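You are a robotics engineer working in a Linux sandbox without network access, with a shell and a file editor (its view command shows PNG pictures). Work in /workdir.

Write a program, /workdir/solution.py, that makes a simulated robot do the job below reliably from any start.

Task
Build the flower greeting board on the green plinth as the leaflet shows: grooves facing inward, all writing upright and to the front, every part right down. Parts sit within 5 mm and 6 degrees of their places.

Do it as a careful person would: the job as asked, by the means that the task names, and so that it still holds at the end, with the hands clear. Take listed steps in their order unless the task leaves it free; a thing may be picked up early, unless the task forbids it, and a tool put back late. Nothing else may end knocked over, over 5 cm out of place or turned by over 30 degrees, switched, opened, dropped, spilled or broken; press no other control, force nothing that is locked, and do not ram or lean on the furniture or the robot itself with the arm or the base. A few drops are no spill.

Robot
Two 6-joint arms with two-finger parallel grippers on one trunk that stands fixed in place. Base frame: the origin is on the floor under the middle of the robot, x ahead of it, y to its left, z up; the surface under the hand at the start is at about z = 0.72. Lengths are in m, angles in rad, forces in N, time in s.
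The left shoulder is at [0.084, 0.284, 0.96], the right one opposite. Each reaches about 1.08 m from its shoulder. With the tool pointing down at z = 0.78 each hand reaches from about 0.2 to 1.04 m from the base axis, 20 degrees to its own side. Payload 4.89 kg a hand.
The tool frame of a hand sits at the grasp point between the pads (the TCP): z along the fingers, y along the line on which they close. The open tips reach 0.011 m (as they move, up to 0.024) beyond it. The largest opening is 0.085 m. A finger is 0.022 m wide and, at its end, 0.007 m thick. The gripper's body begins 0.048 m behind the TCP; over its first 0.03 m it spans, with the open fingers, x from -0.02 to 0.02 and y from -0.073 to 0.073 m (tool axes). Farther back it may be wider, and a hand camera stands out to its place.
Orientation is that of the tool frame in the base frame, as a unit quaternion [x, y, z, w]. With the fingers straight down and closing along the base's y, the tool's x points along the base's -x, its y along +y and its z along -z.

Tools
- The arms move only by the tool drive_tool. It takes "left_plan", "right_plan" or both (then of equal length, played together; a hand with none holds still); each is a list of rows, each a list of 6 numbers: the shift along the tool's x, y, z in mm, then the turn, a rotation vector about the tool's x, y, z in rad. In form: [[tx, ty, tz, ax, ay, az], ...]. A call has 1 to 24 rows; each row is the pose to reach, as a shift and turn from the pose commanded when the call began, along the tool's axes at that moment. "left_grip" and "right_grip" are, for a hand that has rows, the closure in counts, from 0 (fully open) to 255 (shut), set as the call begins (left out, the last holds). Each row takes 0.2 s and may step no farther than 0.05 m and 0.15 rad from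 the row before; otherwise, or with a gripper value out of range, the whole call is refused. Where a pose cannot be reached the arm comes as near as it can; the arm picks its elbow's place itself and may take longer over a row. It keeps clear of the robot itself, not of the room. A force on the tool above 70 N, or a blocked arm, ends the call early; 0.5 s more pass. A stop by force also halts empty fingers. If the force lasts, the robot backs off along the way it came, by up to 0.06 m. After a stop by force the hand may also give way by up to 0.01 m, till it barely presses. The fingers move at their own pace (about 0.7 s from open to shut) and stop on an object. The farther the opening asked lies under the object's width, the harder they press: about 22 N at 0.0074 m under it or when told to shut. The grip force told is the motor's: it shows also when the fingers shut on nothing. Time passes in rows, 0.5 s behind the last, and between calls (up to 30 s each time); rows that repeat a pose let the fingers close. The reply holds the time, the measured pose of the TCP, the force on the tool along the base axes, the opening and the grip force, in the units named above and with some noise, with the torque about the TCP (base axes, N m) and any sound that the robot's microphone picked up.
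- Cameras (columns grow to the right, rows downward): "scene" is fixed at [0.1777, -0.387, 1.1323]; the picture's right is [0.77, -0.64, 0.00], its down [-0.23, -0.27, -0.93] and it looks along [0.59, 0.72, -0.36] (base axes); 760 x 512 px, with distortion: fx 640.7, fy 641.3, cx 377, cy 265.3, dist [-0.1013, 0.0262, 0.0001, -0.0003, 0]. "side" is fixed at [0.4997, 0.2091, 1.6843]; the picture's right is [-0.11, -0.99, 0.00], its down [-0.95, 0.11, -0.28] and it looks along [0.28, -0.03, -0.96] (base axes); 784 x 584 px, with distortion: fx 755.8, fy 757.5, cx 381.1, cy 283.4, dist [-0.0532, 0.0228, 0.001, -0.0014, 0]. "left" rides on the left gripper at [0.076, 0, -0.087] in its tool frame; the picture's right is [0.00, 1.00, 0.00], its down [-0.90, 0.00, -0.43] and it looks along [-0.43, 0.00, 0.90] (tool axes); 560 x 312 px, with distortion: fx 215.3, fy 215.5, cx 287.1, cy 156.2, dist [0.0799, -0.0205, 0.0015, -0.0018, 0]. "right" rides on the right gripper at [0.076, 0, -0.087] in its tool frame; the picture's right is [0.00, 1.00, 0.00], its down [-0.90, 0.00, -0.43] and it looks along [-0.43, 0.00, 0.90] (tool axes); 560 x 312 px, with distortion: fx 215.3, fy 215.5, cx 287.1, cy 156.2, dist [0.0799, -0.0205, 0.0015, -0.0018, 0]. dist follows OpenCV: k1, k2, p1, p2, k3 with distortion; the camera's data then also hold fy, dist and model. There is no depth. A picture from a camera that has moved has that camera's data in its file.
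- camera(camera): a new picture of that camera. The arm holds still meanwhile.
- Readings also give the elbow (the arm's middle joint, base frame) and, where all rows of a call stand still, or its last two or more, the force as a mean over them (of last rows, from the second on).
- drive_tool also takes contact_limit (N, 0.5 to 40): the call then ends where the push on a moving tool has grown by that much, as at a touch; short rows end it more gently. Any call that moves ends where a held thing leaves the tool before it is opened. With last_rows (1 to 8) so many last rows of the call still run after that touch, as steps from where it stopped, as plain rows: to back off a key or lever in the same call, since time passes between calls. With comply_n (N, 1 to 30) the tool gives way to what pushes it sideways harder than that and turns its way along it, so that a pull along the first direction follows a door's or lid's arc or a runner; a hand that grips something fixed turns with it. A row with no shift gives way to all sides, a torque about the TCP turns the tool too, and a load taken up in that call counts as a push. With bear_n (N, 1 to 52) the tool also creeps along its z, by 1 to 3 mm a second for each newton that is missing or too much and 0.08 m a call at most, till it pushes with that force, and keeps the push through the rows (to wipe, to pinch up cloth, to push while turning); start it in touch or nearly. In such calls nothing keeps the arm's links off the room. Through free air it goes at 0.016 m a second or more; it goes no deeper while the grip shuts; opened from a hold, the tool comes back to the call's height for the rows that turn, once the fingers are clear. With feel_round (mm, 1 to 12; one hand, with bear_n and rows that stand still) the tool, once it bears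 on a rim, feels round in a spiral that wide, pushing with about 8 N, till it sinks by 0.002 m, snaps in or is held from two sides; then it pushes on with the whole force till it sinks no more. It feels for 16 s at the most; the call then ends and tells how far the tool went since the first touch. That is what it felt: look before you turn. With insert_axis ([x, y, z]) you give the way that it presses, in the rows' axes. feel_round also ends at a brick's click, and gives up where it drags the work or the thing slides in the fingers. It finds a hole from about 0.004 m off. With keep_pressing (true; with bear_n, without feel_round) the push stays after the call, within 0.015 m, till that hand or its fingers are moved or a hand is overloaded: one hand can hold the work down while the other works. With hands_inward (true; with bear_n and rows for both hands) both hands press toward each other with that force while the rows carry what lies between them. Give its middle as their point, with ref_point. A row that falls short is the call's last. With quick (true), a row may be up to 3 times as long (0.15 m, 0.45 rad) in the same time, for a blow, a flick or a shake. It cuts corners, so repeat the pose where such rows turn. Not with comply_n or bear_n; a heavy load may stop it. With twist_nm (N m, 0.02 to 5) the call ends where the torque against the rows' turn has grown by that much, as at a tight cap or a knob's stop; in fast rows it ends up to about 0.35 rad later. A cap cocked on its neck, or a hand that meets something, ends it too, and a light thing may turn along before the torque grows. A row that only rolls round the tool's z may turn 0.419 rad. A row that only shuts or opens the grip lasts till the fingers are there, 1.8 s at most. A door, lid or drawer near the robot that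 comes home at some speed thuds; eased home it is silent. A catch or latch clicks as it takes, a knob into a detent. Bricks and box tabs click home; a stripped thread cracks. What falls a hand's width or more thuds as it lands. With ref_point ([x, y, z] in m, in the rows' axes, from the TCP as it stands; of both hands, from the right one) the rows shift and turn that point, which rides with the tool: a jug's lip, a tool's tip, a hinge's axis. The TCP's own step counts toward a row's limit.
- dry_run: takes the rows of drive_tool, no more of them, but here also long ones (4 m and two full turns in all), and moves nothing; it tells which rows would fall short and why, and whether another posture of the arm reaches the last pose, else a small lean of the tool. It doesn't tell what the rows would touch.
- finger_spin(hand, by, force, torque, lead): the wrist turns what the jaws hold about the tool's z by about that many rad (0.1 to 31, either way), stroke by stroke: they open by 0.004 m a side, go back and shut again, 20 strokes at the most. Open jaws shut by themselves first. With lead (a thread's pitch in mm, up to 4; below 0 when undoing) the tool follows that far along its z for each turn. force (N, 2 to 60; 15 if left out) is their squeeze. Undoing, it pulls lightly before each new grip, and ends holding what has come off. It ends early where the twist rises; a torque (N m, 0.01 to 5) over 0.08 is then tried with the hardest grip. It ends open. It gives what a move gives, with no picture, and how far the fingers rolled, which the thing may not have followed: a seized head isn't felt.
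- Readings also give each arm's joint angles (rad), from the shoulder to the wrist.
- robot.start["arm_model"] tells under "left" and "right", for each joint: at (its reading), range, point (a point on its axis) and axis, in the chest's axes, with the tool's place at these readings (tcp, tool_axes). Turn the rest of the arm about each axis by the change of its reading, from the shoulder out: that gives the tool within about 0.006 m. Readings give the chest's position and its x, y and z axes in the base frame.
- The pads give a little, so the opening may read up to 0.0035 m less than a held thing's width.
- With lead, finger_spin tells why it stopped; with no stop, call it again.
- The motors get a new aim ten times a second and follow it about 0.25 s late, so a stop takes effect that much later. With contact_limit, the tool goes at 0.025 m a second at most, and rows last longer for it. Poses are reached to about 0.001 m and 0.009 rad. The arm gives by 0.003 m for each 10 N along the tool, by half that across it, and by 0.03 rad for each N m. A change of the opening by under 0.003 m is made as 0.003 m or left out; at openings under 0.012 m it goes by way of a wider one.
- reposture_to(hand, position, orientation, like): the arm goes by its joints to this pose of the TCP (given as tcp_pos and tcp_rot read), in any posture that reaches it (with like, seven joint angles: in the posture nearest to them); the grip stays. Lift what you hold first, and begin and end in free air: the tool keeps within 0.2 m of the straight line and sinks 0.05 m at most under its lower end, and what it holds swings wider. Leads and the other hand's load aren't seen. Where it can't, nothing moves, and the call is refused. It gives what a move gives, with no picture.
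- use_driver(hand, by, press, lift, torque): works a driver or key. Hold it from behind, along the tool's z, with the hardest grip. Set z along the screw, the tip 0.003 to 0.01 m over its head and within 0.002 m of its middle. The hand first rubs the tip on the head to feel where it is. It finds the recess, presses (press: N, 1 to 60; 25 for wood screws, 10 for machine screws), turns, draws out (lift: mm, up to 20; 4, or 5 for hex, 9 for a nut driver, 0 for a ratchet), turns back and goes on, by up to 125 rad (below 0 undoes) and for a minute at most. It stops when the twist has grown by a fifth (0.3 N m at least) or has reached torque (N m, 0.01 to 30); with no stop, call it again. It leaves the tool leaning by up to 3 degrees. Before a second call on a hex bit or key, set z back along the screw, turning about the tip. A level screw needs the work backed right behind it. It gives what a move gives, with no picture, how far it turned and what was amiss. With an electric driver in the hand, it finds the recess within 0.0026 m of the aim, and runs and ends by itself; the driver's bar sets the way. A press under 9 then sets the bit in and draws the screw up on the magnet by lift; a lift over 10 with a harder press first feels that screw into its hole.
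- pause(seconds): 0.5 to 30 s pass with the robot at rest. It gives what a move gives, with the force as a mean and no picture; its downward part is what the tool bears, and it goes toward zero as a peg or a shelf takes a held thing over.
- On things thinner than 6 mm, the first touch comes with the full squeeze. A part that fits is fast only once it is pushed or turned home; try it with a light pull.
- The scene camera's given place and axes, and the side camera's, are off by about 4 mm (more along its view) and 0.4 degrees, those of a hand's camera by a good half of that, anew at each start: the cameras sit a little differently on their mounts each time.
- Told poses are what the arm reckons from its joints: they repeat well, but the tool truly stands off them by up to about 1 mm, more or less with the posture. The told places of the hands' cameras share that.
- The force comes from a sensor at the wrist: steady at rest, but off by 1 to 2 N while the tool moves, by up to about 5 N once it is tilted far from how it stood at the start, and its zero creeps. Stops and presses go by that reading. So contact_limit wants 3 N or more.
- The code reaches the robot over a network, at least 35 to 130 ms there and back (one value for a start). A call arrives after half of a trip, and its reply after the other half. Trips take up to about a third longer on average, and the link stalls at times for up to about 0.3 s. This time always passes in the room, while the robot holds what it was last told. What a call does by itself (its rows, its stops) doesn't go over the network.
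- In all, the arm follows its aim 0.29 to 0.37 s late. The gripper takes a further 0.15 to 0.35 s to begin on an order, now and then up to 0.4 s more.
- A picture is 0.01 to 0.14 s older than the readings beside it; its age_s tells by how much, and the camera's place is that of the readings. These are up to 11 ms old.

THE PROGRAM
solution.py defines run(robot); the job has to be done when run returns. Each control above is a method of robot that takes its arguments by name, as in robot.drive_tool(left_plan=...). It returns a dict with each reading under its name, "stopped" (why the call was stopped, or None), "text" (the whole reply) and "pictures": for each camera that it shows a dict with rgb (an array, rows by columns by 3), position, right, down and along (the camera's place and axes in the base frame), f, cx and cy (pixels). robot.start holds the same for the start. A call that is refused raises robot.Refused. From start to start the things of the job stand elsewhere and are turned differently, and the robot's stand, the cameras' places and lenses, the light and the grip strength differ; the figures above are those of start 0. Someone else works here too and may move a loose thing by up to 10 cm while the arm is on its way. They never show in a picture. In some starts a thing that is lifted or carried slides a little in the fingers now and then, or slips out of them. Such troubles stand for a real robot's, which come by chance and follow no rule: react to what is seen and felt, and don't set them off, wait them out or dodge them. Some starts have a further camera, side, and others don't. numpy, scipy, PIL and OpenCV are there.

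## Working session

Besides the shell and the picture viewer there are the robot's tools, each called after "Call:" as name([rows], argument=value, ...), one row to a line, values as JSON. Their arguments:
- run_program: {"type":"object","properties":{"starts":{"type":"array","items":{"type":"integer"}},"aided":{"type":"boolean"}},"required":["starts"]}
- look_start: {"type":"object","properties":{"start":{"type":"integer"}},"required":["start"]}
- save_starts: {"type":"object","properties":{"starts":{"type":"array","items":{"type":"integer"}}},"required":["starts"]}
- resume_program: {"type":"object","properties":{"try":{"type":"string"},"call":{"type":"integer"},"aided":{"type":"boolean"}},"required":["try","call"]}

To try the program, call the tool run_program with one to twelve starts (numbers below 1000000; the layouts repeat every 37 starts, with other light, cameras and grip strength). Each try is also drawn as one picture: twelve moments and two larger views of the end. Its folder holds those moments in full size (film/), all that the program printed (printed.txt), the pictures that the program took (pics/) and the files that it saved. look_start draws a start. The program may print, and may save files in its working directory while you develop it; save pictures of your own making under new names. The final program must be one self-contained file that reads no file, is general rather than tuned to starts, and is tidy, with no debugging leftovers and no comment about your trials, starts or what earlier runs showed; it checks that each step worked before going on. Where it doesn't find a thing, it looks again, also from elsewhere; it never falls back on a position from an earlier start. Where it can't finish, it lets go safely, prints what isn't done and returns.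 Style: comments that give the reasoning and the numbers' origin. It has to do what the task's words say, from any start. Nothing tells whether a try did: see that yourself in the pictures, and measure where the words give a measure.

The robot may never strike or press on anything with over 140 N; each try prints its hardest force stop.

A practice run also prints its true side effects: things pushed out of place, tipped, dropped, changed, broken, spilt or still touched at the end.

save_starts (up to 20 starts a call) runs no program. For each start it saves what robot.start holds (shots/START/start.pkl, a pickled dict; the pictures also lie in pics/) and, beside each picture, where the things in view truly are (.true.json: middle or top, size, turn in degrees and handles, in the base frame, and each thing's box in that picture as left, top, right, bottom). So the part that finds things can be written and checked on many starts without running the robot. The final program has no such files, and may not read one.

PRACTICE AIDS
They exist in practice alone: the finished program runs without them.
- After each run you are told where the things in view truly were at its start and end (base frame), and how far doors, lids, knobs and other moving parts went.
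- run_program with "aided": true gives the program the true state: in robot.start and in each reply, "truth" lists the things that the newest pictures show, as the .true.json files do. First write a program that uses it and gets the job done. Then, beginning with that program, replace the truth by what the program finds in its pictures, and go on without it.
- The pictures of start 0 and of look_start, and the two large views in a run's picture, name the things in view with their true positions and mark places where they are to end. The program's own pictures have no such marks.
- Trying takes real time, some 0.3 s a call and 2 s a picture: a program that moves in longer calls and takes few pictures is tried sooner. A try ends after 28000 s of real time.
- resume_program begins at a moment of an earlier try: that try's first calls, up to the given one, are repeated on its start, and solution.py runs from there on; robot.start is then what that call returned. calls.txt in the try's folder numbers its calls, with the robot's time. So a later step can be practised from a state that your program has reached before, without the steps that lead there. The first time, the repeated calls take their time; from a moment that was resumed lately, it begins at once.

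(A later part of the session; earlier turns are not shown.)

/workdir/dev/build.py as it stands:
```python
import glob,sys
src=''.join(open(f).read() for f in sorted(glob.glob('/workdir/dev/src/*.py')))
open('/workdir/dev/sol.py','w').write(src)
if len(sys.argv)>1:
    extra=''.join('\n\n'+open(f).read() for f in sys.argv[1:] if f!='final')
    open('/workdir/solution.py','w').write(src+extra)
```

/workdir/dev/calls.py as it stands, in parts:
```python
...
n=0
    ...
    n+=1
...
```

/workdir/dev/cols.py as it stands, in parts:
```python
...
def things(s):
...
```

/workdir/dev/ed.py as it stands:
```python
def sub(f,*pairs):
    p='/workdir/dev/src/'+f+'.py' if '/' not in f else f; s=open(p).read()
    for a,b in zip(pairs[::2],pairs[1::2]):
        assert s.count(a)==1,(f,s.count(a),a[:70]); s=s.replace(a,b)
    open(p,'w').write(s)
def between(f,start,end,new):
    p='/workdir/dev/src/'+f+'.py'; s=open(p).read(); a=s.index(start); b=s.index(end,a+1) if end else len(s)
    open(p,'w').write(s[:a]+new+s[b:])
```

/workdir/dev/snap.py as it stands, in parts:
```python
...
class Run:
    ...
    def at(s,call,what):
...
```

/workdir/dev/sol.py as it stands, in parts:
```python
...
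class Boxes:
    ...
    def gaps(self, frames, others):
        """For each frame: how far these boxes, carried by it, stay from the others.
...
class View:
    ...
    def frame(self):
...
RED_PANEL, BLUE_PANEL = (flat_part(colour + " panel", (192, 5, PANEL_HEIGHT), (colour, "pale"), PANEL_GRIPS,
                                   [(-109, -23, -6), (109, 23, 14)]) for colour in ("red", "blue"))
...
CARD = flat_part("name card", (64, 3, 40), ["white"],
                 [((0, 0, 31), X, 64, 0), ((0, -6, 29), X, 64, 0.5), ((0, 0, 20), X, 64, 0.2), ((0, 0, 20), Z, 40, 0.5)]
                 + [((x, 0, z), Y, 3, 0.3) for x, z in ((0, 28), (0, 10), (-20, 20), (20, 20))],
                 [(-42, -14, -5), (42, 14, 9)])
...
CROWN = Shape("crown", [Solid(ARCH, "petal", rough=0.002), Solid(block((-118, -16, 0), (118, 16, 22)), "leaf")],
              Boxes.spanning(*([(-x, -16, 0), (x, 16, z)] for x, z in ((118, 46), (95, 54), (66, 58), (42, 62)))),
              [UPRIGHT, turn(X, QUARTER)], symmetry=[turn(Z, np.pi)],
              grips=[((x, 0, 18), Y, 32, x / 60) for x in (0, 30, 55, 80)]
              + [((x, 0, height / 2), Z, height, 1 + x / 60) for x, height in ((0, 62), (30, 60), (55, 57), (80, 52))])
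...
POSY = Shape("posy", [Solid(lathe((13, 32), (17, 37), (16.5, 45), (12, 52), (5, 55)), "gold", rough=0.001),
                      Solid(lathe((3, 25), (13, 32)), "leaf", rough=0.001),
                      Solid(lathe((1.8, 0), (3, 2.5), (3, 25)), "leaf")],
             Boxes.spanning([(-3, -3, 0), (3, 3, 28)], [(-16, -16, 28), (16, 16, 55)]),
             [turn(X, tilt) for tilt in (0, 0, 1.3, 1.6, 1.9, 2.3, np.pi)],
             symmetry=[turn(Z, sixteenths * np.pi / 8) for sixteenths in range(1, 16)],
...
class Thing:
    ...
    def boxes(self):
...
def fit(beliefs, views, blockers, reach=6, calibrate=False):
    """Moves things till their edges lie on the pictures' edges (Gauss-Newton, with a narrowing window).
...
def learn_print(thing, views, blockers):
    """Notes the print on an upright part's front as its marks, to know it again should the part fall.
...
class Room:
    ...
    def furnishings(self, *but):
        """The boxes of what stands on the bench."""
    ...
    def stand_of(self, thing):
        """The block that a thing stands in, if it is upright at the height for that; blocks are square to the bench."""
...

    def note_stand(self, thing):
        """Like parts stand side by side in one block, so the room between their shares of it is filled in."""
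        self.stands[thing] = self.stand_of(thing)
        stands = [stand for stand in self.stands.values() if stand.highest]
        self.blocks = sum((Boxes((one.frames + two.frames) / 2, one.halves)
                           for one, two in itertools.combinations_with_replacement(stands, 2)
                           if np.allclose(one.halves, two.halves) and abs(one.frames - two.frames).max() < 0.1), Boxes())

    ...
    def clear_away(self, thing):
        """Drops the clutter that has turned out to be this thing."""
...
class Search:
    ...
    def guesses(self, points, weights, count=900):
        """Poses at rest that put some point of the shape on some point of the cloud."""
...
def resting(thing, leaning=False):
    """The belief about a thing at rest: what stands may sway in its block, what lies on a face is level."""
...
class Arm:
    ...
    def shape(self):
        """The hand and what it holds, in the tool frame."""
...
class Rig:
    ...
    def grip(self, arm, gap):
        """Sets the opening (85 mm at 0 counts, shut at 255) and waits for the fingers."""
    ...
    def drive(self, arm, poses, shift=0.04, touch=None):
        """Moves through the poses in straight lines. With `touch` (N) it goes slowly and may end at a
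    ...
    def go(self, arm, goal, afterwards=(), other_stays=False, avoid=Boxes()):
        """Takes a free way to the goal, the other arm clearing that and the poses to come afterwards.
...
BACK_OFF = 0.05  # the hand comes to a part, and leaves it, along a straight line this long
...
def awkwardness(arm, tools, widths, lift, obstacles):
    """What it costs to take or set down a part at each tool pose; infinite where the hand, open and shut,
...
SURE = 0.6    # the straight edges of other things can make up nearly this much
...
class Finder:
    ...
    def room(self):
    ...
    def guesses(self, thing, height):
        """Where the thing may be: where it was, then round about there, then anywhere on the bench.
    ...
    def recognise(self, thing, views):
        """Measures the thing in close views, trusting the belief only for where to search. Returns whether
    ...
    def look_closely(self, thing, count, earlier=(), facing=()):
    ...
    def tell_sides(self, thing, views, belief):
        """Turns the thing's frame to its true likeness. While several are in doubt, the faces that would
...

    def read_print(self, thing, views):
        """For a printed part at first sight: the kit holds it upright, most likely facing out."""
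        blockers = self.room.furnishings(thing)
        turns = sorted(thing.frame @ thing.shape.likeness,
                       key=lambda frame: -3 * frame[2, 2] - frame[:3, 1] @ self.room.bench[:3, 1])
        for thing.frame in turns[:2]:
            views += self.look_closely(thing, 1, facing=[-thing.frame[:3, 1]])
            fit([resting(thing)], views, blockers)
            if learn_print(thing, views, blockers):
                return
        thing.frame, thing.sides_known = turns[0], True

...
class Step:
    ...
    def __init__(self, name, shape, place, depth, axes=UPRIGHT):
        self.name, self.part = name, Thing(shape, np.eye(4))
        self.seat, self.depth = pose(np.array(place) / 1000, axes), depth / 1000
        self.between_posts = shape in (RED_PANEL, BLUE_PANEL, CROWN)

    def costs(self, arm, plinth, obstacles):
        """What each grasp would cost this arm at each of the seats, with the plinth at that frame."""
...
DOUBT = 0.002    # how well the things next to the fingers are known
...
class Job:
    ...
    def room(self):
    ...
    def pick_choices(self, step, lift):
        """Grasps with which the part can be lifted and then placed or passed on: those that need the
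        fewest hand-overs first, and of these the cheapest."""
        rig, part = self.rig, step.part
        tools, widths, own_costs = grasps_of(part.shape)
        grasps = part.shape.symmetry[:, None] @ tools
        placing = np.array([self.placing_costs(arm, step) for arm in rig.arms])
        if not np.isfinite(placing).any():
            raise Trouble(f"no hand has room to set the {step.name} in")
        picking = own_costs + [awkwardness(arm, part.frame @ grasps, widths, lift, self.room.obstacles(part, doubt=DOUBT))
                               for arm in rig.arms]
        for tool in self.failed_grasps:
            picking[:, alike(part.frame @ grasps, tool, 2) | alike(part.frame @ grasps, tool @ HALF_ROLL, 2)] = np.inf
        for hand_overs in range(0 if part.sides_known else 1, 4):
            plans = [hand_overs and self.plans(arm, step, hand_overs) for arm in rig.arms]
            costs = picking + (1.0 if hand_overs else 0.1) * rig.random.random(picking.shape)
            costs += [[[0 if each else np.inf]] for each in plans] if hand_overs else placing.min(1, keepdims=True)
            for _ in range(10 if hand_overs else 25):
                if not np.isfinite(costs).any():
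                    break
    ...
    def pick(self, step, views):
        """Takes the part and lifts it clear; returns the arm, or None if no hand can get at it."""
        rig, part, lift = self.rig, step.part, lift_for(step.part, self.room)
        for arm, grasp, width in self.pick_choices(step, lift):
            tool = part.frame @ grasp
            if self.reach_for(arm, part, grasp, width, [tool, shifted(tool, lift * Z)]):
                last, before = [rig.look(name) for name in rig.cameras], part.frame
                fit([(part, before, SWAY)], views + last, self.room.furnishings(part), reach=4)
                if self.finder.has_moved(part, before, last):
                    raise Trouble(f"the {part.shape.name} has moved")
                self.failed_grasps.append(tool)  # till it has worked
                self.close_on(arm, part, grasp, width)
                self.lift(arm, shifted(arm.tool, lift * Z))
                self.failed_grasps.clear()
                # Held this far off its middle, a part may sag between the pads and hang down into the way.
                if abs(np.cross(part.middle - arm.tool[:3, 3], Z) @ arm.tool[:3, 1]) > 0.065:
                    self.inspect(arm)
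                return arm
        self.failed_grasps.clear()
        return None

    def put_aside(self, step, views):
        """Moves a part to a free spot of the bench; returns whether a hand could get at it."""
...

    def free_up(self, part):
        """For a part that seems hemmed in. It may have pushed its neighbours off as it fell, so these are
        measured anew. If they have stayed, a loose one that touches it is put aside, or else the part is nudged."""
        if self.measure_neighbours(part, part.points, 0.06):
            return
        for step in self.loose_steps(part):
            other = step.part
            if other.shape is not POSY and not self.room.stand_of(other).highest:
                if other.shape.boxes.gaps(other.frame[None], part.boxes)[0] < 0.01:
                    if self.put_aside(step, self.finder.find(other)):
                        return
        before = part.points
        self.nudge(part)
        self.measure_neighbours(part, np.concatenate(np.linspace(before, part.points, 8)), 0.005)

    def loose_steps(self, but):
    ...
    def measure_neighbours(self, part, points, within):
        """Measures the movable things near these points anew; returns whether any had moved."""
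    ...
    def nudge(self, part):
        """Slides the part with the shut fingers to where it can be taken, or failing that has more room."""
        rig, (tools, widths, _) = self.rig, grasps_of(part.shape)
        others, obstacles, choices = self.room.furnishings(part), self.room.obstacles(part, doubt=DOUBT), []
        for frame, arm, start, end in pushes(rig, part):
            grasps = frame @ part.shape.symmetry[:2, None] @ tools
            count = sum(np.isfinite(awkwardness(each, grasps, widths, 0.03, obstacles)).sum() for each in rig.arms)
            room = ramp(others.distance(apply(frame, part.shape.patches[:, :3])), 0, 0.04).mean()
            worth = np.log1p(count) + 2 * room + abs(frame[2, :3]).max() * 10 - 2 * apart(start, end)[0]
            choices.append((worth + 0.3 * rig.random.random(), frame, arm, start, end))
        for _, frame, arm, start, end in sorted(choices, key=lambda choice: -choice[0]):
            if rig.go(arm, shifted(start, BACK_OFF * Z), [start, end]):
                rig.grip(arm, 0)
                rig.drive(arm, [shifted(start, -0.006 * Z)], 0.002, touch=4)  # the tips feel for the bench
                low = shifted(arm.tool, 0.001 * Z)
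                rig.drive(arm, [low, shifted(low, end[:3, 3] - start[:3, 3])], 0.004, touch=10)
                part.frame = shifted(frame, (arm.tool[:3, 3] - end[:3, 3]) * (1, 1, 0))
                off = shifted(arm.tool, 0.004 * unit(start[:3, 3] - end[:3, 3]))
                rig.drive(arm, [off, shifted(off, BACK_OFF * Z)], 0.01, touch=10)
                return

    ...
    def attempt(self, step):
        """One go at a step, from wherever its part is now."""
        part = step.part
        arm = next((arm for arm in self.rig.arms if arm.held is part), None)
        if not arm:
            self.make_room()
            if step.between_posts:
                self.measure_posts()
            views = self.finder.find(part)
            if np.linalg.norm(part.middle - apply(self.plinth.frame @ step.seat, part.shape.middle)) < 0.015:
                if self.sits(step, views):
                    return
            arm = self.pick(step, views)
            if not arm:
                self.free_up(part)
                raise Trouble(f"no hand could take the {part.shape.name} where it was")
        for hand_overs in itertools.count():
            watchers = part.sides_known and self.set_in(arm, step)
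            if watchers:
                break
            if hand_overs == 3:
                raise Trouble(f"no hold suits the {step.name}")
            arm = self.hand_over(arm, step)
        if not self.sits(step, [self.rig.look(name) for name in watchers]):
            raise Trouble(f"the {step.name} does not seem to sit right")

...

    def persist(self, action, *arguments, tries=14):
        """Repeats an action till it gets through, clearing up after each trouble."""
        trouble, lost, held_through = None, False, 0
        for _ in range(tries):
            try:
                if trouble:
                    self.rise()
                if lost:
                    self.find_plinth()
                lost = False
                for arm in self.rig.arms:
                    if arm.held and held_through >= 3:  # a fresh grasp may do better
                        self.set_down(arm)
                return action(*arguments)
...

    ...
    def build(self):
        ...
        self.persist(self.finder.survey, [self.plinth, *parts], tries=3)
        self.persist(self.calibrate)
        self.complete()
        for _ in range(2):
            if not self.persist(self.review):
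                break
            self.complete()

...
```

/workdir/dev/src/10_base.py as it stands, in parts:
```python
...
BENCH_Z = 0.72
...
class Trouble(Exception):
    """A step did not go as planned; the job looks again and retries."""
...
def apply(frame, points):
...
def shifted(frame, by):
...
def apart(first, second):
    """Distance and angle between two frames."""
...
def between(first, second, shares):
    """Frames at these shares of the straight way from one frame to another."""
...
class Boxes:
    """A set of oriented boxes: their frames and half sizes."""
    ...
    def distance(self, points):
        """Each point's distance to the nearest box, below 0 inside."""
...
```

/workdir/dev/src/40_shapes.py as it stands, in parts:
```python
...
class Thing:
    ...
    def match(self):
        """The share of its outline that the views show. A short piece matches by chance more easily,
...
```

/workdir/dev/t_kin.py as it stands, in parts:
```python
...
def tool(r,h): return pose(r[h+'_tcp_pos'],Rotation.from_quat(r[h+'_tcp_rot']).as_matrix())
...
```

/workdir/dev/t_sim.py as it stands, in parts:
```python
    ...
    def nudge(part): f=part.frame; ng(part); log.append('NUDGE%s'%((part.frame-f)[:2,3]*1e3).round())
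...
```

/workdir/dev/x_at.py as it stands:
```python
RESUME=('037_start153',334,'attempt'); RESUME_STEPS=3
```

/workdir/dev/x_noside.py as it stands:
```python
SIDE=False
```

View /workdir/v.png

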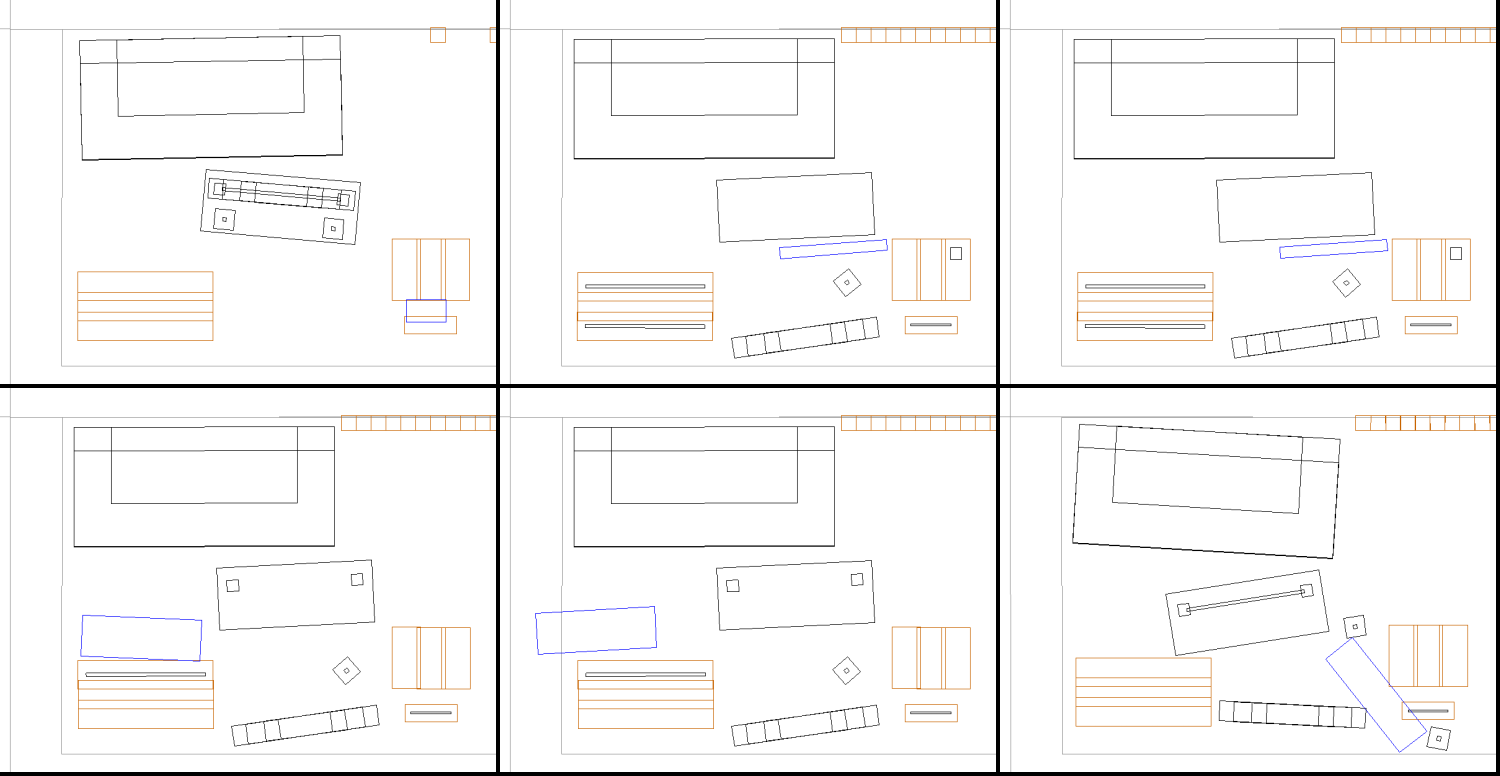

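```bash
cd /workdir/dev; export PYTHONPATH=.:$PYTHONPATH; for r in "100 106" "130 137" "156 164" "184 191"; do python calls.py 039_start156 $r 0 | cut -c1-150; echo; done; python - <<'EOF'
from snap import *
R=Run('039_start156')
for c in (85,116,143,170):
    job,args=R.at(c,'pick'); p=args[0].part; print(c,p.middle*1e3,p.frame[:3,2],[ (np.array(t['centre'])*1e3,t.get('tilt')) for t in R.L[[i for i,l in enumerate(R.L) if l['call']<=c and l.get('truth')][-1]]['truth'] if 'post' in t['name']])
EOF
sed -n 120,279p src/70_arm.py
```

```text
100 l 14 [ 21 -13  33] [ 0.49 -0.4   0.95]  [0.7253, 0.0677, 0.7957] F [1.0, -1.2, 0.4] gap 0.0851  
101 l 6 [0 0 0] [0. 0. 0.] {'left_grip': 255} [0.7253, 0.0677, 0.7957] F [0.8, -1.2, 0.5] gap 0.0  
102 l 15 [  9 -20  20] [ 0. -0.  0.] {'contact_limit': 4} [0.7255, 0.0677, 0.7662] F [0.7, -1.6, 0.2] gap 0.0  
103 l 15 [  8 -18  17] [ 0. -0.  0.] {'contact_limit': 4} [0.7257, 0.0676, 0.7601] F [1.8, -1.4, 1.2] gap 0.0  
104 l 9 [  5 -11 -16] [-0. -0. -0.] {'contact_limit': 10} [0.71, 0.0803, 0.7611] F [1.3, -1.7, 0.0] gap 0.0  
105 l 10 [-17  36 -30] [ 0. -0. -0.] {'contact_limit': 10} [0.7131, 0.0781, 0.811] F [0.5, -0.5, -0.7] gap 0.0  
106 l 14 [-19  41 -40] [-0. -0. -0.] {'contact_limit': 5} [0.7131, 0.0783, 0.8712] F [0.6, -0.9, -0.2] gap 0.0  

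130 l 13 [42 43 14] [-0.36  0.23  1.24]  [0.731, 0.0691, 0.7977] F [0.3, -1.1, 0.3] gap 0.0851  
131 l 6 [0 0 0] [0. 0. 0.] {'left_grip': 255} [0.7309, 0.069, 0.7977] F [0.2, -1.3, 0.7] gap 0.0  
132 l 15 [ -3 -20  22] [0. 0. 0.] {'contact_limit': 4} [0.731, 0.0693, 0.7674] F [1.2, -1.3, 0.8] gap 0.0  
133 l 15 [ -3 -18  19] [0. 0. 0.] {'contact_limit': 4} [0.7305, 0.0698, 0.7591] F [1.3, -0.6, 1.7] gap 0.0  
134 l 13 [  6 -30 -28] [-0.  0. -0.] {'contact_limit': 10} [0.7172, 0.1093, 0.7595] F [1.1, -1.4, 0.4] gap 0.0  
135 l 12 [  6 -28 -25] [-0.  0. -0.] {'contact_limit': 10} [0.7043, 0.1452, 0.7603] F [1.5, -1.0, 0.2] gap 0.0  
136 l 9 [  6  37 -34] [-0.  0. -0.] {'contact_limit': 10} [0.7054, 0.1415, 0.8099] F [0.4, -1.1, -0.4] gap 0.0  
137 l 6 [0 0 0] [0. 0. 0.] {'left_grip': 0} [0.7054, 0.1415, 0.8099] F [0.5, -1.3, -0.5] gap 0.0851  

157 l 20 [26 52 27] [-0.03 -0.37 -2.27]  [0.7287, 0.0675, 0.7976] F [0.7, -1.3, -0.3] gap 0.0851  
158 l 6 [0 0 0] [0. 0. 0.] {'left_grip': 255} [0.7287, 0.0675, 0.7975] F [0.7, -1.3, -0.1] gap 0.0  
159 l 15 [-8 19 21] [-0. -0.  0.] {'contact_limit': 4} [0.7284, 0.0681, 0.7677] F [1.5, -0.9, 0.5] gap 0.0  
160 l 15 [-7 17 18] [-0. -0.  0.] {'contact_limit': 4} [0.7283, 0.0682, 0.761] F [1.7, -0.7, 1.2] gap 0.0  
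161 l 16 [-36  22 -35] [ 0. -0. -0.] {'contact_limit': 10} [0.71, 0.1199, 0.762] F [1.0, -1.3, 0.1] gap 0.0  
162 l 16 [-36  22 -35] [ 0. -0. -0.] {'contact_limit': 10} [0.6923, 0.1719, 0.7623] F [0.8, -1.5, 0.2] gap 0.0  
163 l 10 [ 17 -34 -33] [ 0.  0. -0.] {'contact_limit': 10} [0.6934, 0.1677, 0.812] F [1.2, -0.6, -0.7] gap 0.0  
164 l 6 [0 0 0] [0. 0. 0.] {'left_grip': 0} [0.6933, 0.1676, 0.812] F [0.6, -1.0, -0.4] gap 0.0851  

184 l 13 [-39  52  41] [-0.55  0.26 -1.34]  [0.739, -0.0124, 0.8236] F [0.8, -0.5, 0.5] gap 0.0851  
185 l 12 [-34 -12  36] [-0.21  0.17 -1.2 ]  [0.7788, -0.0311, 0.798] F [-1.1, -0.1, -0.1] gap 0.0851  
186 l 6 [0 0 0] [0. 0. 0.] {'left_grip': 255} [0.7789, -0.0316, 0.7977] F [-0.1, 0.0, 0.3] gap 0.0  
187 l 15 [ 0  0 29] [ 0. -0. -0.] {'contact_limit': 4} [0.7786, -0.0314, 0.7686] F [-0.7, -0.8, 0.4] gap 0.0  
188 l 15 [ 0  0 26] [ 0. -0. -0.] {'contact_limit': 4} [0.779, -0.0316, 0.7439] F [0.3, 0.4, 1.4] gap 0.0  
189 l 20 [17 57 -1] [-0.  0. -0.] {'contact_limit': 10} [0.7204, -0.0207, 0.7436] F [0.0, 0.1, 0.4] gap 0.0  
190 l 10 [ -1  -4 -50] [-0.  0. -0.] {'contact_limit': 10} [0.724, -0.0215, 0.7936] F [0.0, 0.0, -1.3] gap 0.0  
191 l 14 [  0   0 -60] [-0.  0. -0.] {'contact_limit': 5} [0.7238, -0.0215, 0.8538] F [-0.4, -0.3, -0.4] gap 0.0  

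85 [743.37  52.4  729.01] [-0.08  1.   -0.  ] [(array([742.,  52., 729.]), 90), (array([ 735., -145.,  812.]), 0)]
116 [743.27  52.09 729.4 ] [-0.08  1.    0.  ] [(array([742.,  52., 729.]), 90), (array([ 735., -145.,  812.]), 0)]
143 [743.7   52.22 729.11] [ 0.08 -1.    0.  ] [(array([742.,  52., 729.]), 90), (array([ 735., -145.,  812.]), 0)]
170 [743.49  51.65 729.06] [ 0.07 -1.    0.  ] [(array([742.,  52., 729.]), 90), (array([ 735., -145.,  812.]), 0)]
            lengths = np.linalg.norm(nodes[:, None, :3, 3] - nodes[:, :3, 3], axis=-1)
            rates = toll(nodes) if toll else np.ones(len(nodes))
            rolls = self.linkage.solve(nodes)[1]
            costs = (lengths + 0.12 * angles) * (rates[:, None] + rates) / 2 + 0.03
            costs[(angles > 2.6) | (abs(rolls[:, None] - rolls) > 3.6)] = np.inf  # past the last joint's stop
            passed = set()
            for _ in range(count * 2):
                before = dijkstra(costs, indices=1, return_predecessors=True)[1]
                if before[0] < 0:
                    break
                chain = [0]
                while chain[-1] != 1:
                    chain.append(before[chain[-1]])
                for move in set(zip(chain, chain[1:])) - passed:
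                    if not passable(*nodes[list(move)]):
                        costs[move] = costs[move[::-1]] = np.inf
                        break
                    passed.add(move)
                else:
                    return list(nodes[chain])
        return None


class Rig:
    """Both arms and the cameras, moved with the room in mind."""

    def __init__(self, robot):
        self.robot, self.arms = robot, [Arm(name, robot.start) for name in HANDS]
        self.cameras = {name: Camera(name) for name in robot.start["pictures"]}
        self.first_views = [self.view(name, picture) for name, picture in robot.start["pictures"].items()]
        self.room, self.random = Room(bench_corner(self.first_views)), np.random.default_rng(4)

    def other(self, arm):
        return self.arms[arm is self.arms[0]]

    def view(self, name, picture):
        cover = Boxes()
        for arm in self.arms:
            links = arm.links(arm.tool)
            if arm.name == name:  # its camera lies within the boxes of the wrist and of the camera itself
                cover += finger_boxes(arm.gap).at(arm.tool) + Boxes(links.frames[:3], links.halves[:3])
            else:
                cover += hand_boxes(arm.gap).at(arm.tool) + links
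        return View(self.cameras[name], picture, cover.grown(0.002) + TRUNK)

    def look(self, name):
        return self.view(name, self.robot.camera(camera=name)["pictures"][name])

    def fixed_views(self):
        return [self.look(name) for name in self.cameras if name not in HANDS]

    def call(self, arm, rows, **options):
        """One call of drive_tool; returns why it was stopped, if it was."""
        try:
            reply = self.robot.drive_tool(**{arm.name + "_plan": [[float(v) for v in row] for row in rows]}, **options)
        except self.robot.Refused as refusal:
            raise Trouble(f"the {arm.name} arm refused a move: {refusal}")
        gaps, stopped = [each.gap for each in self.arms], reply["stopped"] or ""
        for each in self.arms:
            each.read(reply)
        for each, gap in zip(self.arms, gaps):
            if each.held and (each.gap < gap - min(0.006, 0.6 * gap) or each is arm and "left the tool" in stopped):
                part, each.held = each.held, None
                self.room.things.remove(part)
                raise Trouble(f"the {part.shape.name} slipped out of the {each.name} hand")
        return stopped

    def grip(self, arm, gap):
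        """Sets the opening (85 mm at 0 counts, shut at 255) and waits for the fingers."""
        self.call(arm, np.zeros((6, 6)), **{arm.name + "_grip": round(255 * (1 - np.clip(gap / FULL_GAP, 0, 1)))})

    def feel_down(self, arm):
        """For a peg that stands on the rim of its hole: feels round 4 mm wide, and pushes it home with 10 N."""
        self.call(arm, np.zeros((3, 6)), bear_n=10, feel_round=4, insert_axis=(-arm.tool[2, :3]).tolist())

    def drive(self, arm, poses, shift=0.04, touch=None):
        """Moves through the poses in straight lines. With `touch` (N) it goes slowly and may end at a
        touch, which is then told by returning True."""
        steps, origin = [], arm.tool
        for first, second in zip([origin, *poses], poses):
            steps += [*line(first, second, shift, 0.13)[1:], second]  # the repeat keeps a corner sharp
        steps.append(steps[-1])  # pictures are up to 0.14 s old, so the hand must have come to rest
        for chunk in np.array_split(steps, 1 + len(steps) // 24):
            rows = [difference(origin, step) * (1000, 1000, 1000, 1, 1, 1) for step in chunk]
            stopped = self.call(arm, rows, **({"contact_limit": touch} if touch else {}))
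            origin = chunk[-1]
            short = apart(arm.tool, origin)[0] > 0.01
            if touch and ("as much as was asked" in stopped or short and not stopped):
                return True
            if stopped or short:
                raise Trouble(f"the {arm.name} arm did not get through: {stopped or 'it fell short'}")
        return False

    def way(self, arm, start, goal, shape, obstacles, part=None, hold=None):
        def toll(tools):
            return carrying_toll(self.room, part.shape, tools @ hold)
        return arm.route(start, goal, shape, obstacles, toll if part else None)

    def go(self, arm, goal, afterwards=(), other_stays=False, avoid=Boxes()):
        """Takes a free way to the goal, the other arm clearing that and the poses to come afterwards.
        Returns whether there was such a way."""
        other, obstacles = self.other(arm), self.room.obstacles(arm.held) + avoid
        for heed_other in (True,) if other_stays else (False, True):
            around = other.sweep([other.tool]) if heed_other else other.column.grown(0.06)
            way = self.way(arm, arm.tool, goal, arm.shape, obstacles + around, arm.held, arm.hold)
            if way and (other_stays or self.make_way(other, arm.sweep(lines([*way, *afterwards], 0.05, 0.25)))):
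                self.drive(arm, way[1:])
                return True
        return False

    def make_way(self, arm, needed):
        """Gets the arm out of the needed room, to the nearest of its resting poses that is."""
        if arm.free(arm.tool[None], arm.shape, needed)[0]:
            return True
        rests = np.array([pose(arm.linkage.base + turn(Z, heading) @ (radius, 0, height), pointing_down(heading))
                          for heading in np.arange(-1.8, 1.9, 0.2) for radius in (0.3, 0.42, 0.54)
                          for height in (0.08, 0.18)])
        rests = rests[arm.free(rests, arm.shape, self.room.obstacles(arm.held) + needed, 0.028)]
        nearest = sorted(rests, key=lambda rest: np.dot(apart(arm.tool, rest), (1, 0.1)))
        return any(self.go(arm, rest, other_stays=True) for rest in nearest[:4])

    def look_at(self, points, distance, arms, earlier=(), facing=(), ignoring=(), avoid=Boxes(), above=0.0):
        """A picture of the points from about that distance, from another side than the earlier views and, if
        possible, from one of the `facing` directions; None if no arm gets to such a place. The hand ends
        at least `above` the bench. An arm that holds a part stays where it is."""
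        target, tools, eyes, costs, choices = points.mean(0), [], [], [], []
        bearings = np.array([np.arctan2(*(target - view.frame[:3, 3])[1::-1]) for view in earlier])
        for heading, height, farther in itertools.product(np.arange(16) * np.pi / 8, (0.2, 0.45, 0.7, 0.95, 1.2, 1.45),
                                                          (1, 1.3, 1.7, 2.3)):
            # Aimed 0.2 rad above the picture's middle, where the fingers hide nothing.
            axes = pointing_down(heading, QUARTER - height - CAMERA_PITCH + 0.2)
            sight = turn(Z, heading) @ (-np.cos(height), 0, np.sin(height))
            eyes.append(target + farther * distance * sight)
            tools.append(pose(eyes[-1] - axes @ CAMERA_PLACE, axes))
            # From the opposite side, an upright edge shows the same as before; from across, most that is new.
            sameness = np.cos(bearings - heading) ** 2 * np.where(np.cos(bearings - heading) > 0, 1.5, 0.8)
            costs.append(2 * np.log(farther) + abs(height - 0.8) + sameness.sum()
                         + 3 * min((1 - sight @ way for way in facing), default=0) + 0.1 * self.random.random())
        tools = np.array(tools)
        for arm in arms:
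            other = self.other(arm)
            around = other.sweep([other.tool]) if other.held else Boxes()
            obstacles = self.room.obstacles() + self.room.top.grown((0, 0, above)) + avoid + around
            blockers = self.room.furnishings(*ignoring)
            if other.held:
                blockers += other.links(other.tool) + hand_boxes(other.gap).at(other.tool)
            for i in np.flatnonzero(arm.free(tools, arm.shape, obstacles, 0.02)):
                hidden = blockers.near(np.r_[points, [eyes[i]]], 0).hide(eyes[i], points).mean()
                choices.append((costs[i] + 3 * hidden + np.dot(apart(arm.tool, tools[i]), (0.6, 0.12)), i, arm))
        for _, i, arm in sorted(choices, key=lambda choice: choice[0])[:5]:
            if self.go(arm, tools[i], other_stays=bool(self.other(arm).held)):
                return self.look(arm.name)
        return None

    def looks_at(self, count, points, distance, arms, earlier=(), **wishes):
        """Up to so many pictures, each from another side."""
        views = []
        for _ in range(count):
            views += filter(None, [self.look_at(points, distance, arms, [*earlier, *views], **wishes)])
        return views
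```

```bash
cd /workdir/dev; export PYTHONPATH=.:$PYTHONPATH; cp -r src src_bak_$(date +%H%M); python - <<'EOF'
from ed import *
between('85_find','    def read_print(self',None,'''    def read_print(self, thing):
        """For a printed part in its block: the kit holds it upright, most likely facing out."""
        views, blockers = self.find(thing), self.room.furnishings(thing)
        turns = sorted(thing.frame @ thing.shape.likeness,
                       key=lambda frame: -3 * frame[2, 2] - frame[:3, 1] @ self.room.bench[:3, 1])
        for thing.frame in turns[:2]:
            views += self.look_closely(thing, 1, facing=[-thing.frame[:3, 1]])
            fit([resting(thing)], views, blockers)
            if learn_print(thing, views, blockers):
                return
        thing.frame, thing.sides_known = turns[0], True

    def find(self, thing, height=None):
        """Measures the thing from close by, searching for it if it has moved. Returns the pictures."""
        finds, last, middle, was_in_block = [], thing.frame, thing.middle, self.room.in_block(thing)
        for thing.frame in self.guesses(thing, height or thing.shape.size[2] + 0.02):
            if thing not in self.room.things:
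                self.room.things.append(thing)
            views = self.look_closely(thing, 3)
            seen = views and self.recognise(thing, views)
            self.room.things.remove(thing)
            if seen:
                finds.append((thing.match(), thing.frame, thing.shown, views))
                if thing.match() > SURE or np.linalg.norm(thing.middle - middle) < 0.01:
                    break
        if not finds:
            thing.frame = last  # the next search begins there again
            raise Trouble(f"the {thing.shape.name} is nowhere to be seen")
        _, thing.frame, thing.shown, views = max(finds, key=lambda each: each[0])
        self.room.things.append(thing)
        likest = min(thing.frame @ thing.shape.likeness, key=lambda frame: apart(frame, last)[1])
        if not len(thing.shape.marks) or thing.sides_known and was_in_block and apart(likest, last)[0] < 0.005:
            thing.frame = likest
        else:
            self.tell_sides(thing, views, lambda: resting(thing))
        sunk = BENCH_Z - apply(thing.frame, thing.shape.corners)[:, 2].min()
        thing.frame = shifted(thing.frame, np.clip(sunk, 0, 0.002) * Z)  # a thin part's height comes out that low
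        if was_in_block and self.room.in_block(thing):
            self.room.note_stand(thing)
        self.room.clear_away(thing)
        return views
''')
sub('60_room','''    def note_stand(self, thing):''','''    def in_block(self, thing):
        """Whether the thing stands in the block in which it was first seen."""
        return bool(thing in self.things and self.stand_of(thing).highest
                    and self.stands.get(thing, Boxes()).distance(thing.frame[:3, 3]) < 0)

    def note_stand(self, thing):''')
EOF
grep -n "def distance" -A14 src/10_base.py; grep -n "def grown" -A6 src/10_base.py; grep -n "def highest" -B1 -A4 src/10_base.py; sed -n 95,161p src/40_shapes.py
```

```text
132:    def distance(self, points):
133-        """Each point's distance to the nearest box, below 0 inside."""
134-        over = np.abs(self.local(points)) - self.halves
135-        each = np.linalg.norm(np.maximum(over, 0), axis=-1) + np.minimum(over.max(-1), 0)
136-        return each.min(-1, initial=1.0)
137-
138-    def entry(self, eye, ways):
139-        """How far each unit way leads from the eye till it meets a box (slab test); 9 m if it meets none."""
140-        ranges = np.full(len(ways), 9.0)
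141-        for frame, half in zip(self.frames, self.halves):
142-            offset = frame[:3, 3] - eye
143-            along = ways @ offset
144-            near = np.flatnonzero(offset @ offset - np.maximum(along, 0) ** 2 < half @ half)
145-            start, way = -offset @ frame[:3, :3], ways[near] @ frame[:3, :3] + 1e-12
146-            first, second = (-half - start) / way, (half - start) / way
113:    def grown(self, by):
114-        return Boxes(self.frames, self.halves + by)
115-
116-    @property
117-    def highest(self):
118-        return (self.frames[:, 2, 3] + np.sum(abs(self.frames[:, 2, :3]) * self.halves, axis=1)).max(initial=0)
119-
116-    @property
117:    def highest(self):
118-        return (self.frames[:, 2, 3] + np.sum(abs(self.frames[:, 2, :3]) * self.halves, axis=1)).max(initial=0)
119-
120-    def near(self, points, radius):
121-        """Those boxes that may come within the radius of the points."""
UPRIGHT, QUARTER = np.eye(3), np.pi / 2
PLINTH_TOP = 28
SOCKET_X, SOCKET_Y, SOCKET_DEPTH = 100, 20, 22
HOLE_X, HOLE_Y, HOLE_DEPTH = 88, -28, 20
SLOT_Y, SLOT_DEPTH = -30, 10
POST_LENGTH, PANEL_HEIGHT, CROWN_DEPTH = 173, 66, 16
STAND_FLOOR = 0.006  # m; parts stand this far above the bench in their blocks

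PLINTH_SPAN = (-125, -50, 0), (125, 50, PLINTH_TOP)
PLINTH = Shape("plinth", [Solid(block(*PLINTH_SPAN), "teal")], Boxes.spanning(PLINTH_SPAN),
               [UPRIGHT], likeness=[turn(Z, np.pi)],
               hollows=[((side * SOCKET_X + dx, SOCKET_Y + dy, PLINTH_TOP), Z, (0, 19, 0))
                        for side in (-1, 1) for dx in (-5, 5) for dy in (-5, 5)]
               + [((x, SLOT_Y, PLINTH_TOP), Z, (0, 10, 0)) for x in range(-25, 26, 10)])
# The gold stripe along its foot passes for the lower edge, so the long lower edges are left out.
PLINTH.edges = PLINTH.edges[(PLINTH.edges[:, 2] > 0) | (PLINTH.edges[:, 3] == 0)]

# A post's groove is in its +x face and runs from end to end.
POST = Shape("post", [Solid(block((-9, -9, 3), (9, 9, POST_LENGTH - 3))
                            + block((-7.5, -7.5, 0), (7.5, 7.5, POST_LENGTH)), "gold")],
             Boxes.spanning([(-9, -9, 0), (9, 9, POST_LENGTH)]), [UPRIGHT, turn(X, QUARTER)],
             likeness=[turn(Z, quarters * QUARTER) for quarters in (1, 2, 3)], symmetry=[turn(X, np.pi)],
             hollows=[((9, 0, z), X, (0, side * 5.5, 0)) for z in range(15, 165, 10) for side in (-1, 1)],
             grips=[((0, 0, z), axis, 18, cost) for z, cost in ((155, 0), (125, 0.1), (90, 0.2)) for axis in (X, Y)],
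             stand=Boxes.spanning([(-23, -76, -6), (23, 23, 20)]))
# Its chamfered ends mirror the room, which blurs their edges.
POST.edges[abs(POST.edges[:, 5]) < 0.0035, 12] = 0.0015

# A panel is pinched at its top edge; one that lies flat can only be taken across its edges.
PANEL_GRIPS = ([((x, 0, 48), Y, 5, abs(x) / 100) for x in (-60, -30, 0, 30, 60)]
               + [((x, 0, PANEL_HEIGHT / 2), Z, PANEL_HEIGHT, 0.5 + abs(x) / 100) for x in range(-75, 76, 25)])
RED_PANEL, BLUE_PANEL = (flat_part(colour + " panel", (192, 5, PANEL_HEIGHT), (colour, "pale"), PANEL_GRIPS,
                                   [(-109, -23, -6), (109, 23, 14)]) for colour in ("red", "blue"))
for panel in (RED_PANEL, BLUE_PANEL):  # a border of flowers, 12 mm wide, runs along the front's long edges
    panel.edges[panel.edges[:, 3] != 0, 15] = COLOURS.index("petal")
    panel.patches = panel.patches[(panel.patches[:, 4] > -0.9) | (abs(panel.patches[:, 2] - panel.middle[2]) < 0.02)]
# In front of the board the hand has no room to pinch the card's faces, so it is set in by its ends.
CARD = flat_part("name card", (64, 3, 40), ["white"],
                 [((0, 0, 31), X, 64, 0), ((0, -6, 29), X, 64, 0.5), ((0, 0, 20), X, 64, 0.2), ((0, 0, 20), Z, 40, 0.5)]
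                 + [((x, 0, z), Y, 3, 0.3) for x, z in ((0, 28), (0, 10), (-20, 20), (20, 20))],
                 [(-42, -14, -5), (42, 14, 9)])

ARCH = [(x, side * half, z) for x in np.linspace(-116, 116, 9) for side in (-1, 1)
        for half, z in ((14, 22), (15, 52 - 22 * (x / 116) ** 2), (6, 60 - 22 * (x / 116) ** 2))]
CROWN = Shape("crown", [Solid(ARCH, "petal", rough=0.002), Solid(block((-118, -16, 0), (118, 16, 22)), "leaf")],
              Boxes.spanning(*([(-x, -16, 0), (x, 16, z)] for x, z in ((118, 46), (95, 54), (66, 58), (42, 62)))),
              [UPRIGHT, turn(X, QUARTER)], symmetry=[turn(Z, np.pi)],
              grips=[((x, 0, 18), Y, 32, x / 60) for x in (0, 30, 55, 80)]
              + [((x, 0, height / 2), Z, height, 1 + x / 60) for x, height in ((0, 62), (30, 60), (55, 57), (80, 52))])
CROWN.colours |= {"white", "gold"}

POSY = Shape("posy", [Solid(lathe((13, 32), (17, 37), (16.5, 45), (12, 52), (5, 55)), "gold", rough=0.001),
                      Solid(lathe((3, 25), (13, 32)), "leaf", rough=0.001),
                      Solid(lathe((1.8, 0), (3, 2.5), (3, 25)), "leaf")],
             Boxes.spanning([(-3, -3, 0), (3, 3, 28)], [(-16, -16, 28), (16, 16, 55)]),
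             [turn(X, tilt) for tilt in (0, 0, 1.3, 1.6, 1.9, 2.3, np.pi)],
             symmetry=[turn(Z, sixteenths * np.pi / 8) for sixteenths in range(1, 16)],
             grips=[((0, 0, 42), X, 34, 0), ((0, 0, 11), X, 6, 2)])

# A leaflet is a sheet that leans back by 0.5 rad on a base plate.
SHEET = [(x, y + thickness, z) for x in (-210, 210) for y, z in ((0, 0), (147, 265)) for thickness in (0, 3)]
LEAFLET = Shape("leaflet", [Solid(SHEET, "white"), Solid(block((-210, 3, 0), (210, 193, 2)), "white")],
                Boxes([pose((0, 0.078, 0.131), turn(X, -0.506))], [(0.21, 0.004, 0.152)])
                + Boxes.spanning([(-210, 0, 0), (210, 193, 3)], [(-150, 70, 0), (150, 193, 120)]), [UPRIGHT])
LEAFLET.colours |= {"pale", "petal"}
```

```bash
cd /workdir/dev; export PYTHONPATH=.:$PYTHONPATH; python - <<'EOF'
from ed import *
sub('90_job','''        self.persist(self.calibrate)
''','''        self.persist(self.calibrate)
        for part in parts:  # now, while nothing can have fallen on them
            if part.shape in (RED_PANEL, BLUE_PANEL, CARD):
                self.persist(self.finder.read_print, part)
''','''        self.between_posts = shape in (RED_PANEL, BLUE_PANEL, CROWN)
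''','''        self.between_posts = shape in (RED_PANEL, BLUE_PANEL, CROWN)
        self.nudges = 0  # since the part was last taken
''','''        picking = own_costs + [awkwardness(arm, part.frame @ grasps, widths, lift, self.room.obstacles(part, doubt=DOUBT))
                               for arm in rig.arms]
''','''        # Where nudging has not helped, the hand makes do with ever less room: it moves in by feel.
        obstacles = self.room.obstacles(part, doubt=DOUBT * max(1 - step.nudges, -1))
        picking = own_costs + [awkwardness(arm, part.frame @ grasps, widths, lift, obstacles) for arm in rig.arms]
''','''                self.failed_grasps.clear()
                # Held''','''                self.failed_grasps, step.nudges = [], 0
                # Held''','''    def free_up(self, part):''','''    def free_up(self, step):''','''        if self.measure_neighbours(part, part.points, 0.06):
            return
        for step in self.loose_steps(part):
            other = step.part
            if other.shape is not POSY and not self.room.stand_of(other).highest:
                if other.shape.boxes.gaps(other.frame[None], part.boxes)[0] < 0.01:
                    if self.put_aside(step, self.finder.find(other)):
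                        return
        before = part.points
        self.nudge(part)
''','''        part, before = step.part, step.part.points
        if self.measure_neighbours(part, before, 0.06):
            return
        for loose in self.loose_steps(part):
            other = loose.part
            if other.shape is not POSY and not self.room.stand_of(other).highest:
                if other.shape.boxes.gaps(other.frame[None], part.boxes)[0] < 0.01:
                    if self.put_aside(loose, self.finder.find(other)):
                        return
        step.nudges += 1
        self.nudge(part)
''','self.free_up(part)','self.free_up(step)','tries=14','tries=20',
'''        for _, frame, arm, start, end in sorted(choices, key=lambda choice: -choice[0]):
            if rig.go(arm, shifted(start, BACK_OFF * Z), [start, end]):
                rig.grip(arm, 0)
                rig.drive(arm, [shifted(start, -0.006 * Z)], 0.002, touch=4)  # the tips feel for the bench
                low''','''        blocked = []
        for _, frame, arm, start, end in sorted(choices, key=lambda choice: -choice[0]):
            above = shifted(start, BACK_OFF * Z)
            if all(apart(start, other)[0] > 0.02 for other in blocked) and rig.go(arm, above, [start, end]):
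                rig.grip(arm, 0)
                rig.drive(arm, [shifted(start, -0.006 * Z)], 0.002, touch=4)  # the tips feel for the bench
                if arm.tool[2, 3] > start[2, 3] + 0.006:  # they have come down on something else
                    rig.drive(arm, [above], 0.01)
                    blocked.append(start)
                    continue
                low''')
EOF
grep -n "free_up\|nudge" t_sim.py | head; cat x_resume.py; cat x_inject.py | head -40; cat x_list.py
```

```text
24:    ng=job.nudge
25:    def nudge(part): f=part.frame; ng(part); log.append('NUDGE%s'%((part.frame-f)[:2,3]*1e3).round())
26:    job.nudge=nudge
RESUME=(None,0,'attempt')
def _resume(robot):
    import glob
    name,call,what=RESUME; d=glob.glob(f'/workdir/runs/{name}*')[0]
    snaps,views,start=pickle.load(open(d+'/snaps.pkl','rb')); blob=[b for c,n,b in snaps if n==what and c==call][-1]; G=_run.__globals__
    class U(pickle.Unpickler):
        def persistent_load(u,pid):
            k,x=pid
            if k=='class': return G[x]
            if k=='shape': return [v for v in _SH if v.name==x][0]
            return None
    job,args,marks=U(io.BytesIO(blob)).load()
    for v in _SH: v.marks,v.slides=marks[v.name]
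    for a in job.rig.arms: a.linkage=Linkage(start['arm_model'][a.name],start['chest position'])
    job.rig.first_views=[]; job.rig.robot=robot; robot.start=start
    if not hasattr(job.room,'blocks'):
        r=job.room; t=list(r.stands)[0]; keep=r.stands[t]; r.stand_of=lambda t:keep; r.note_stand(t); del r.stand_of
    if not hasattr(job,'failed_grasps'): job.failed_grasps=[]
    JOB[0]=job; job.persist(job.rise)
    try:
        for _ in range(RESUME_STEPS):
            if len(job.done)<8: job.persist(job.advance)
        if len(job.done)==8:
            if job.persist(job.review): job.complete()
    except SETBACKS as t: print('Stopped',t)
    print('done',[s.name for s in job.done])
_run0=_run; _run=_resume
# practice only: lets chosen parts fall at a random moment of their carry
_rng=np.random.default_rng(); _dt=Spy.drive_tool; _DROPPED=set()
def _inj(s,**k):
    job=JOB[0]
    for arm in job.rig.arms if job else ():
        key=arm.name+'_plan'; st=[x for x in job.steps if x.part is arm.held]
        if key in k and st and st[0].name in INJECT and st[0].name not in _DROPPED and 'contact_limit' not in k and np.abs(np.array(k[key])[:,:3]).max()>60:
            _DROPPED.add(st[0].name); n=int(_rng.integers(1,max(2,len(k[key])-3))) if _rng.random()<.85 else 2; rows=k[key][:n]; w=arm.gap
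            s.r.drive_tool(**{key:rows+[rows[-1]]})
            s.r.drive_tool(**{key:[[0]*6]*5,arm.name+'_grip':int(255*max(0,1-(w+.012)/.085))})
            r=dict(_dt(s,**{key:[[0]*6]*6,arm.name+'_grip':int(min(255,255*(1-(w-.01)/.085)))})); r['stopped']='left the tool'
            D('  INJECTED drop',st[0].name,_r(r[arm.name+'_tcp_pos'],1000,0)); return r
    return _dt(s,**k)
Spy.drive_tool=_inj
INJECT=[s.name for s in leaflet_steps() if np.random.default_rng().random()<.4]
```

```bash
cd /workdir/dev; export PYTHONPATH=.:$PYTHONPATH; grep -E "INJ|STEP" ../runs/039_start155/debug.txt | head -14; echo; grep -E "INJ|STEP" ../runs/039_start154/debug.txt | head -9; sed -i 's/^    JOB\[0\]=job; job.persist(job.rise)/    Step.nudges=0; JOB[0]=job; job.persist(job.rise)/' x_resume.py
```

```text
  52  132s STEP left post
  82  193s STEP right post
 113  261s STEP red panel
 142  329s   INJECTED drop red panel [619 354 845]
 143  332s STEP red panel
 186  414s STEP blue panel
 213  476s   INJECTED drop blue panel [683 346 874]
 214  479s STEP blue panel
 258  566s STEP crown
 280  611s STEP crown
 303  659s   INJECTED drop crown [670 96 840]
 304  662s STEP crown
 346  740s STEP left posy
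 375  804s STEP right posy

  50  123s STEP left post
  67  172s   INJECTED drop left post [601 438 960]
  68  175s STEP left post
 145  297s STEP right post
 174  359s STEP red panel
 221  457s STEP blue panel
 246  522s   INJECTED drop blue panel [404 638 972]
 247  525s STEP blue panel
 278  596s STEP blue panel
```

```bash
cd /workdir/dev; export PYTHONPATH=.:$PYTHONPATH; grep -E "INJ|STEP" ../runs/039_start155/debug.txt | sed -n 15,20p;  echo "RESUME=('039_start155',428,'attempt'); RESUME_STEPS=1" > x_at.py; python build.py spy.py x_debug.py x_noside.py x_resume.py x_at.py; grep -n "" ../runs/039_start155/calls.txt | sed -n 432,439p | cut -c1-150
```

```text
 406  869s STEP name card
 427  924s   INJECTED drop name card [638 -103 810]
 428  927s STEP name card
 449  992s STEP name card
 456 1008s STEP name card
 474 1082s STEP name card
432:432 918.1 s drive_tool
433:433 919.3 s drive_tool
434:434 921.4 s drive_tool
435:435 924.1 s drive_tool
436:436 926.6 s drive_tool
437:437 932.2 s drive_tool
438:438 932.3 s camera
439:439 935.4 s drive_tool
```

Call:
resume_program(try="039_start155", call=436, aided=true)

```text
start 155: the program ran to its end; ended at 1368 s after 174 calls; force stops 0; side effects: none; picture: runs/040_start155/film.png
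truly, at the start (base frame, m): green plinth middle [0.81, 0.137, 0.734], turned -95.0 degrees; red lettered panel middle [0.618, 0.355, 0.759], turned -90.0 degrees; blue lettered panel middle [0.682, 0.355, 0.759], turned -90.0 degrees; gold grooved post middle [0.735, -0.065, 0.812], turned -180.0 degrees; yellow posy middle [0.621, -0.206, 0.748], turned -45.0 degrees; gold grooved post middle [0.735, -0.145, 0.812], turned -180.0 degrees; yellow posy middle [0.845, -0.042, 0.748], turned -35.0 degrees; pink flower crown middle [0.622, 0.118, 0.751], turned -88.0 degrees; white name card middle [0.62, -0.105, 0.745], turned -90.0 degrees; narrow pink petal cup middle [0.695, -0.242, 0.749], turned -90.0 degrees; sleeve with two leaves middle [0.695, -0.325, 0.747], turned -90.0 degrees; stem with a brass nut middle [0.777, -0.242, 0.772], turned -90.0 degrees; wide red petal cup middle [0.777, -0.33, 0.747], turned -90.0 degrees; pale green calyx middle [0.695, -0.412, 0.738], turned -90.0 degrees; cream light bud middle [0.777, -0.41, 0.752], turned -90.0 degrees; white battery with a red end middle [0.62, -0.495, 0.733], turned -90.0 degrees
truly, at the end (base frame, m): green plinth middle [0.81, 0.137, 0.734], turned -95.0 degrees; red lettered panel middle [0.829, 0.137, 0.781], turned -95.0 degrees; blue lettered panel middle [0.83, 0.136, 0.847], turned -95.0 degrees; gold grooved post middle [0.838, 0.235, 0.812], turned -95.0 degrees; yellow posy middle [0.789, 0.227, 0.756], turned -16.0 degrees; gold grooved post middle [0.821, 0.036, 0.812], turned 86.0 degrees; yellow posy middle [0.774, 0.052, 0.756], turned -149.0 degrees; pink flower crown middle [0.829, 0.136, 0.914], turned 85.0 degrees; white name card middle [0.78, 0.14, 0.758], turned -95.0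 degrees; flower board leaflet middle [0.985, 0.249, 0.853], turned -89.0 degrees; narrow pink petal cup middle [0.695, -0.242, 0.749], turned -90.0 degrees; stem with a brass nut middle [0.777, -0.242, 0.772], turned -90.0 degrees; sleeve with two leaves middle [0.695, -0.325, 0.747], turned -90.0 degrees; wide red petal cup middle [0.777, -0.33, 0.747], turned -90.0 degrees
no hand could take the name card where it was; trying again
no hand could take the name card where it was; trying again
the name card slipped out of the right hand; trying again
the name card slipped out of the left hand; trying again
done ['left post', 'right post', 'red panel', 'blue panel', 'crown', 'left posy', 'right posy', 'name card']
```

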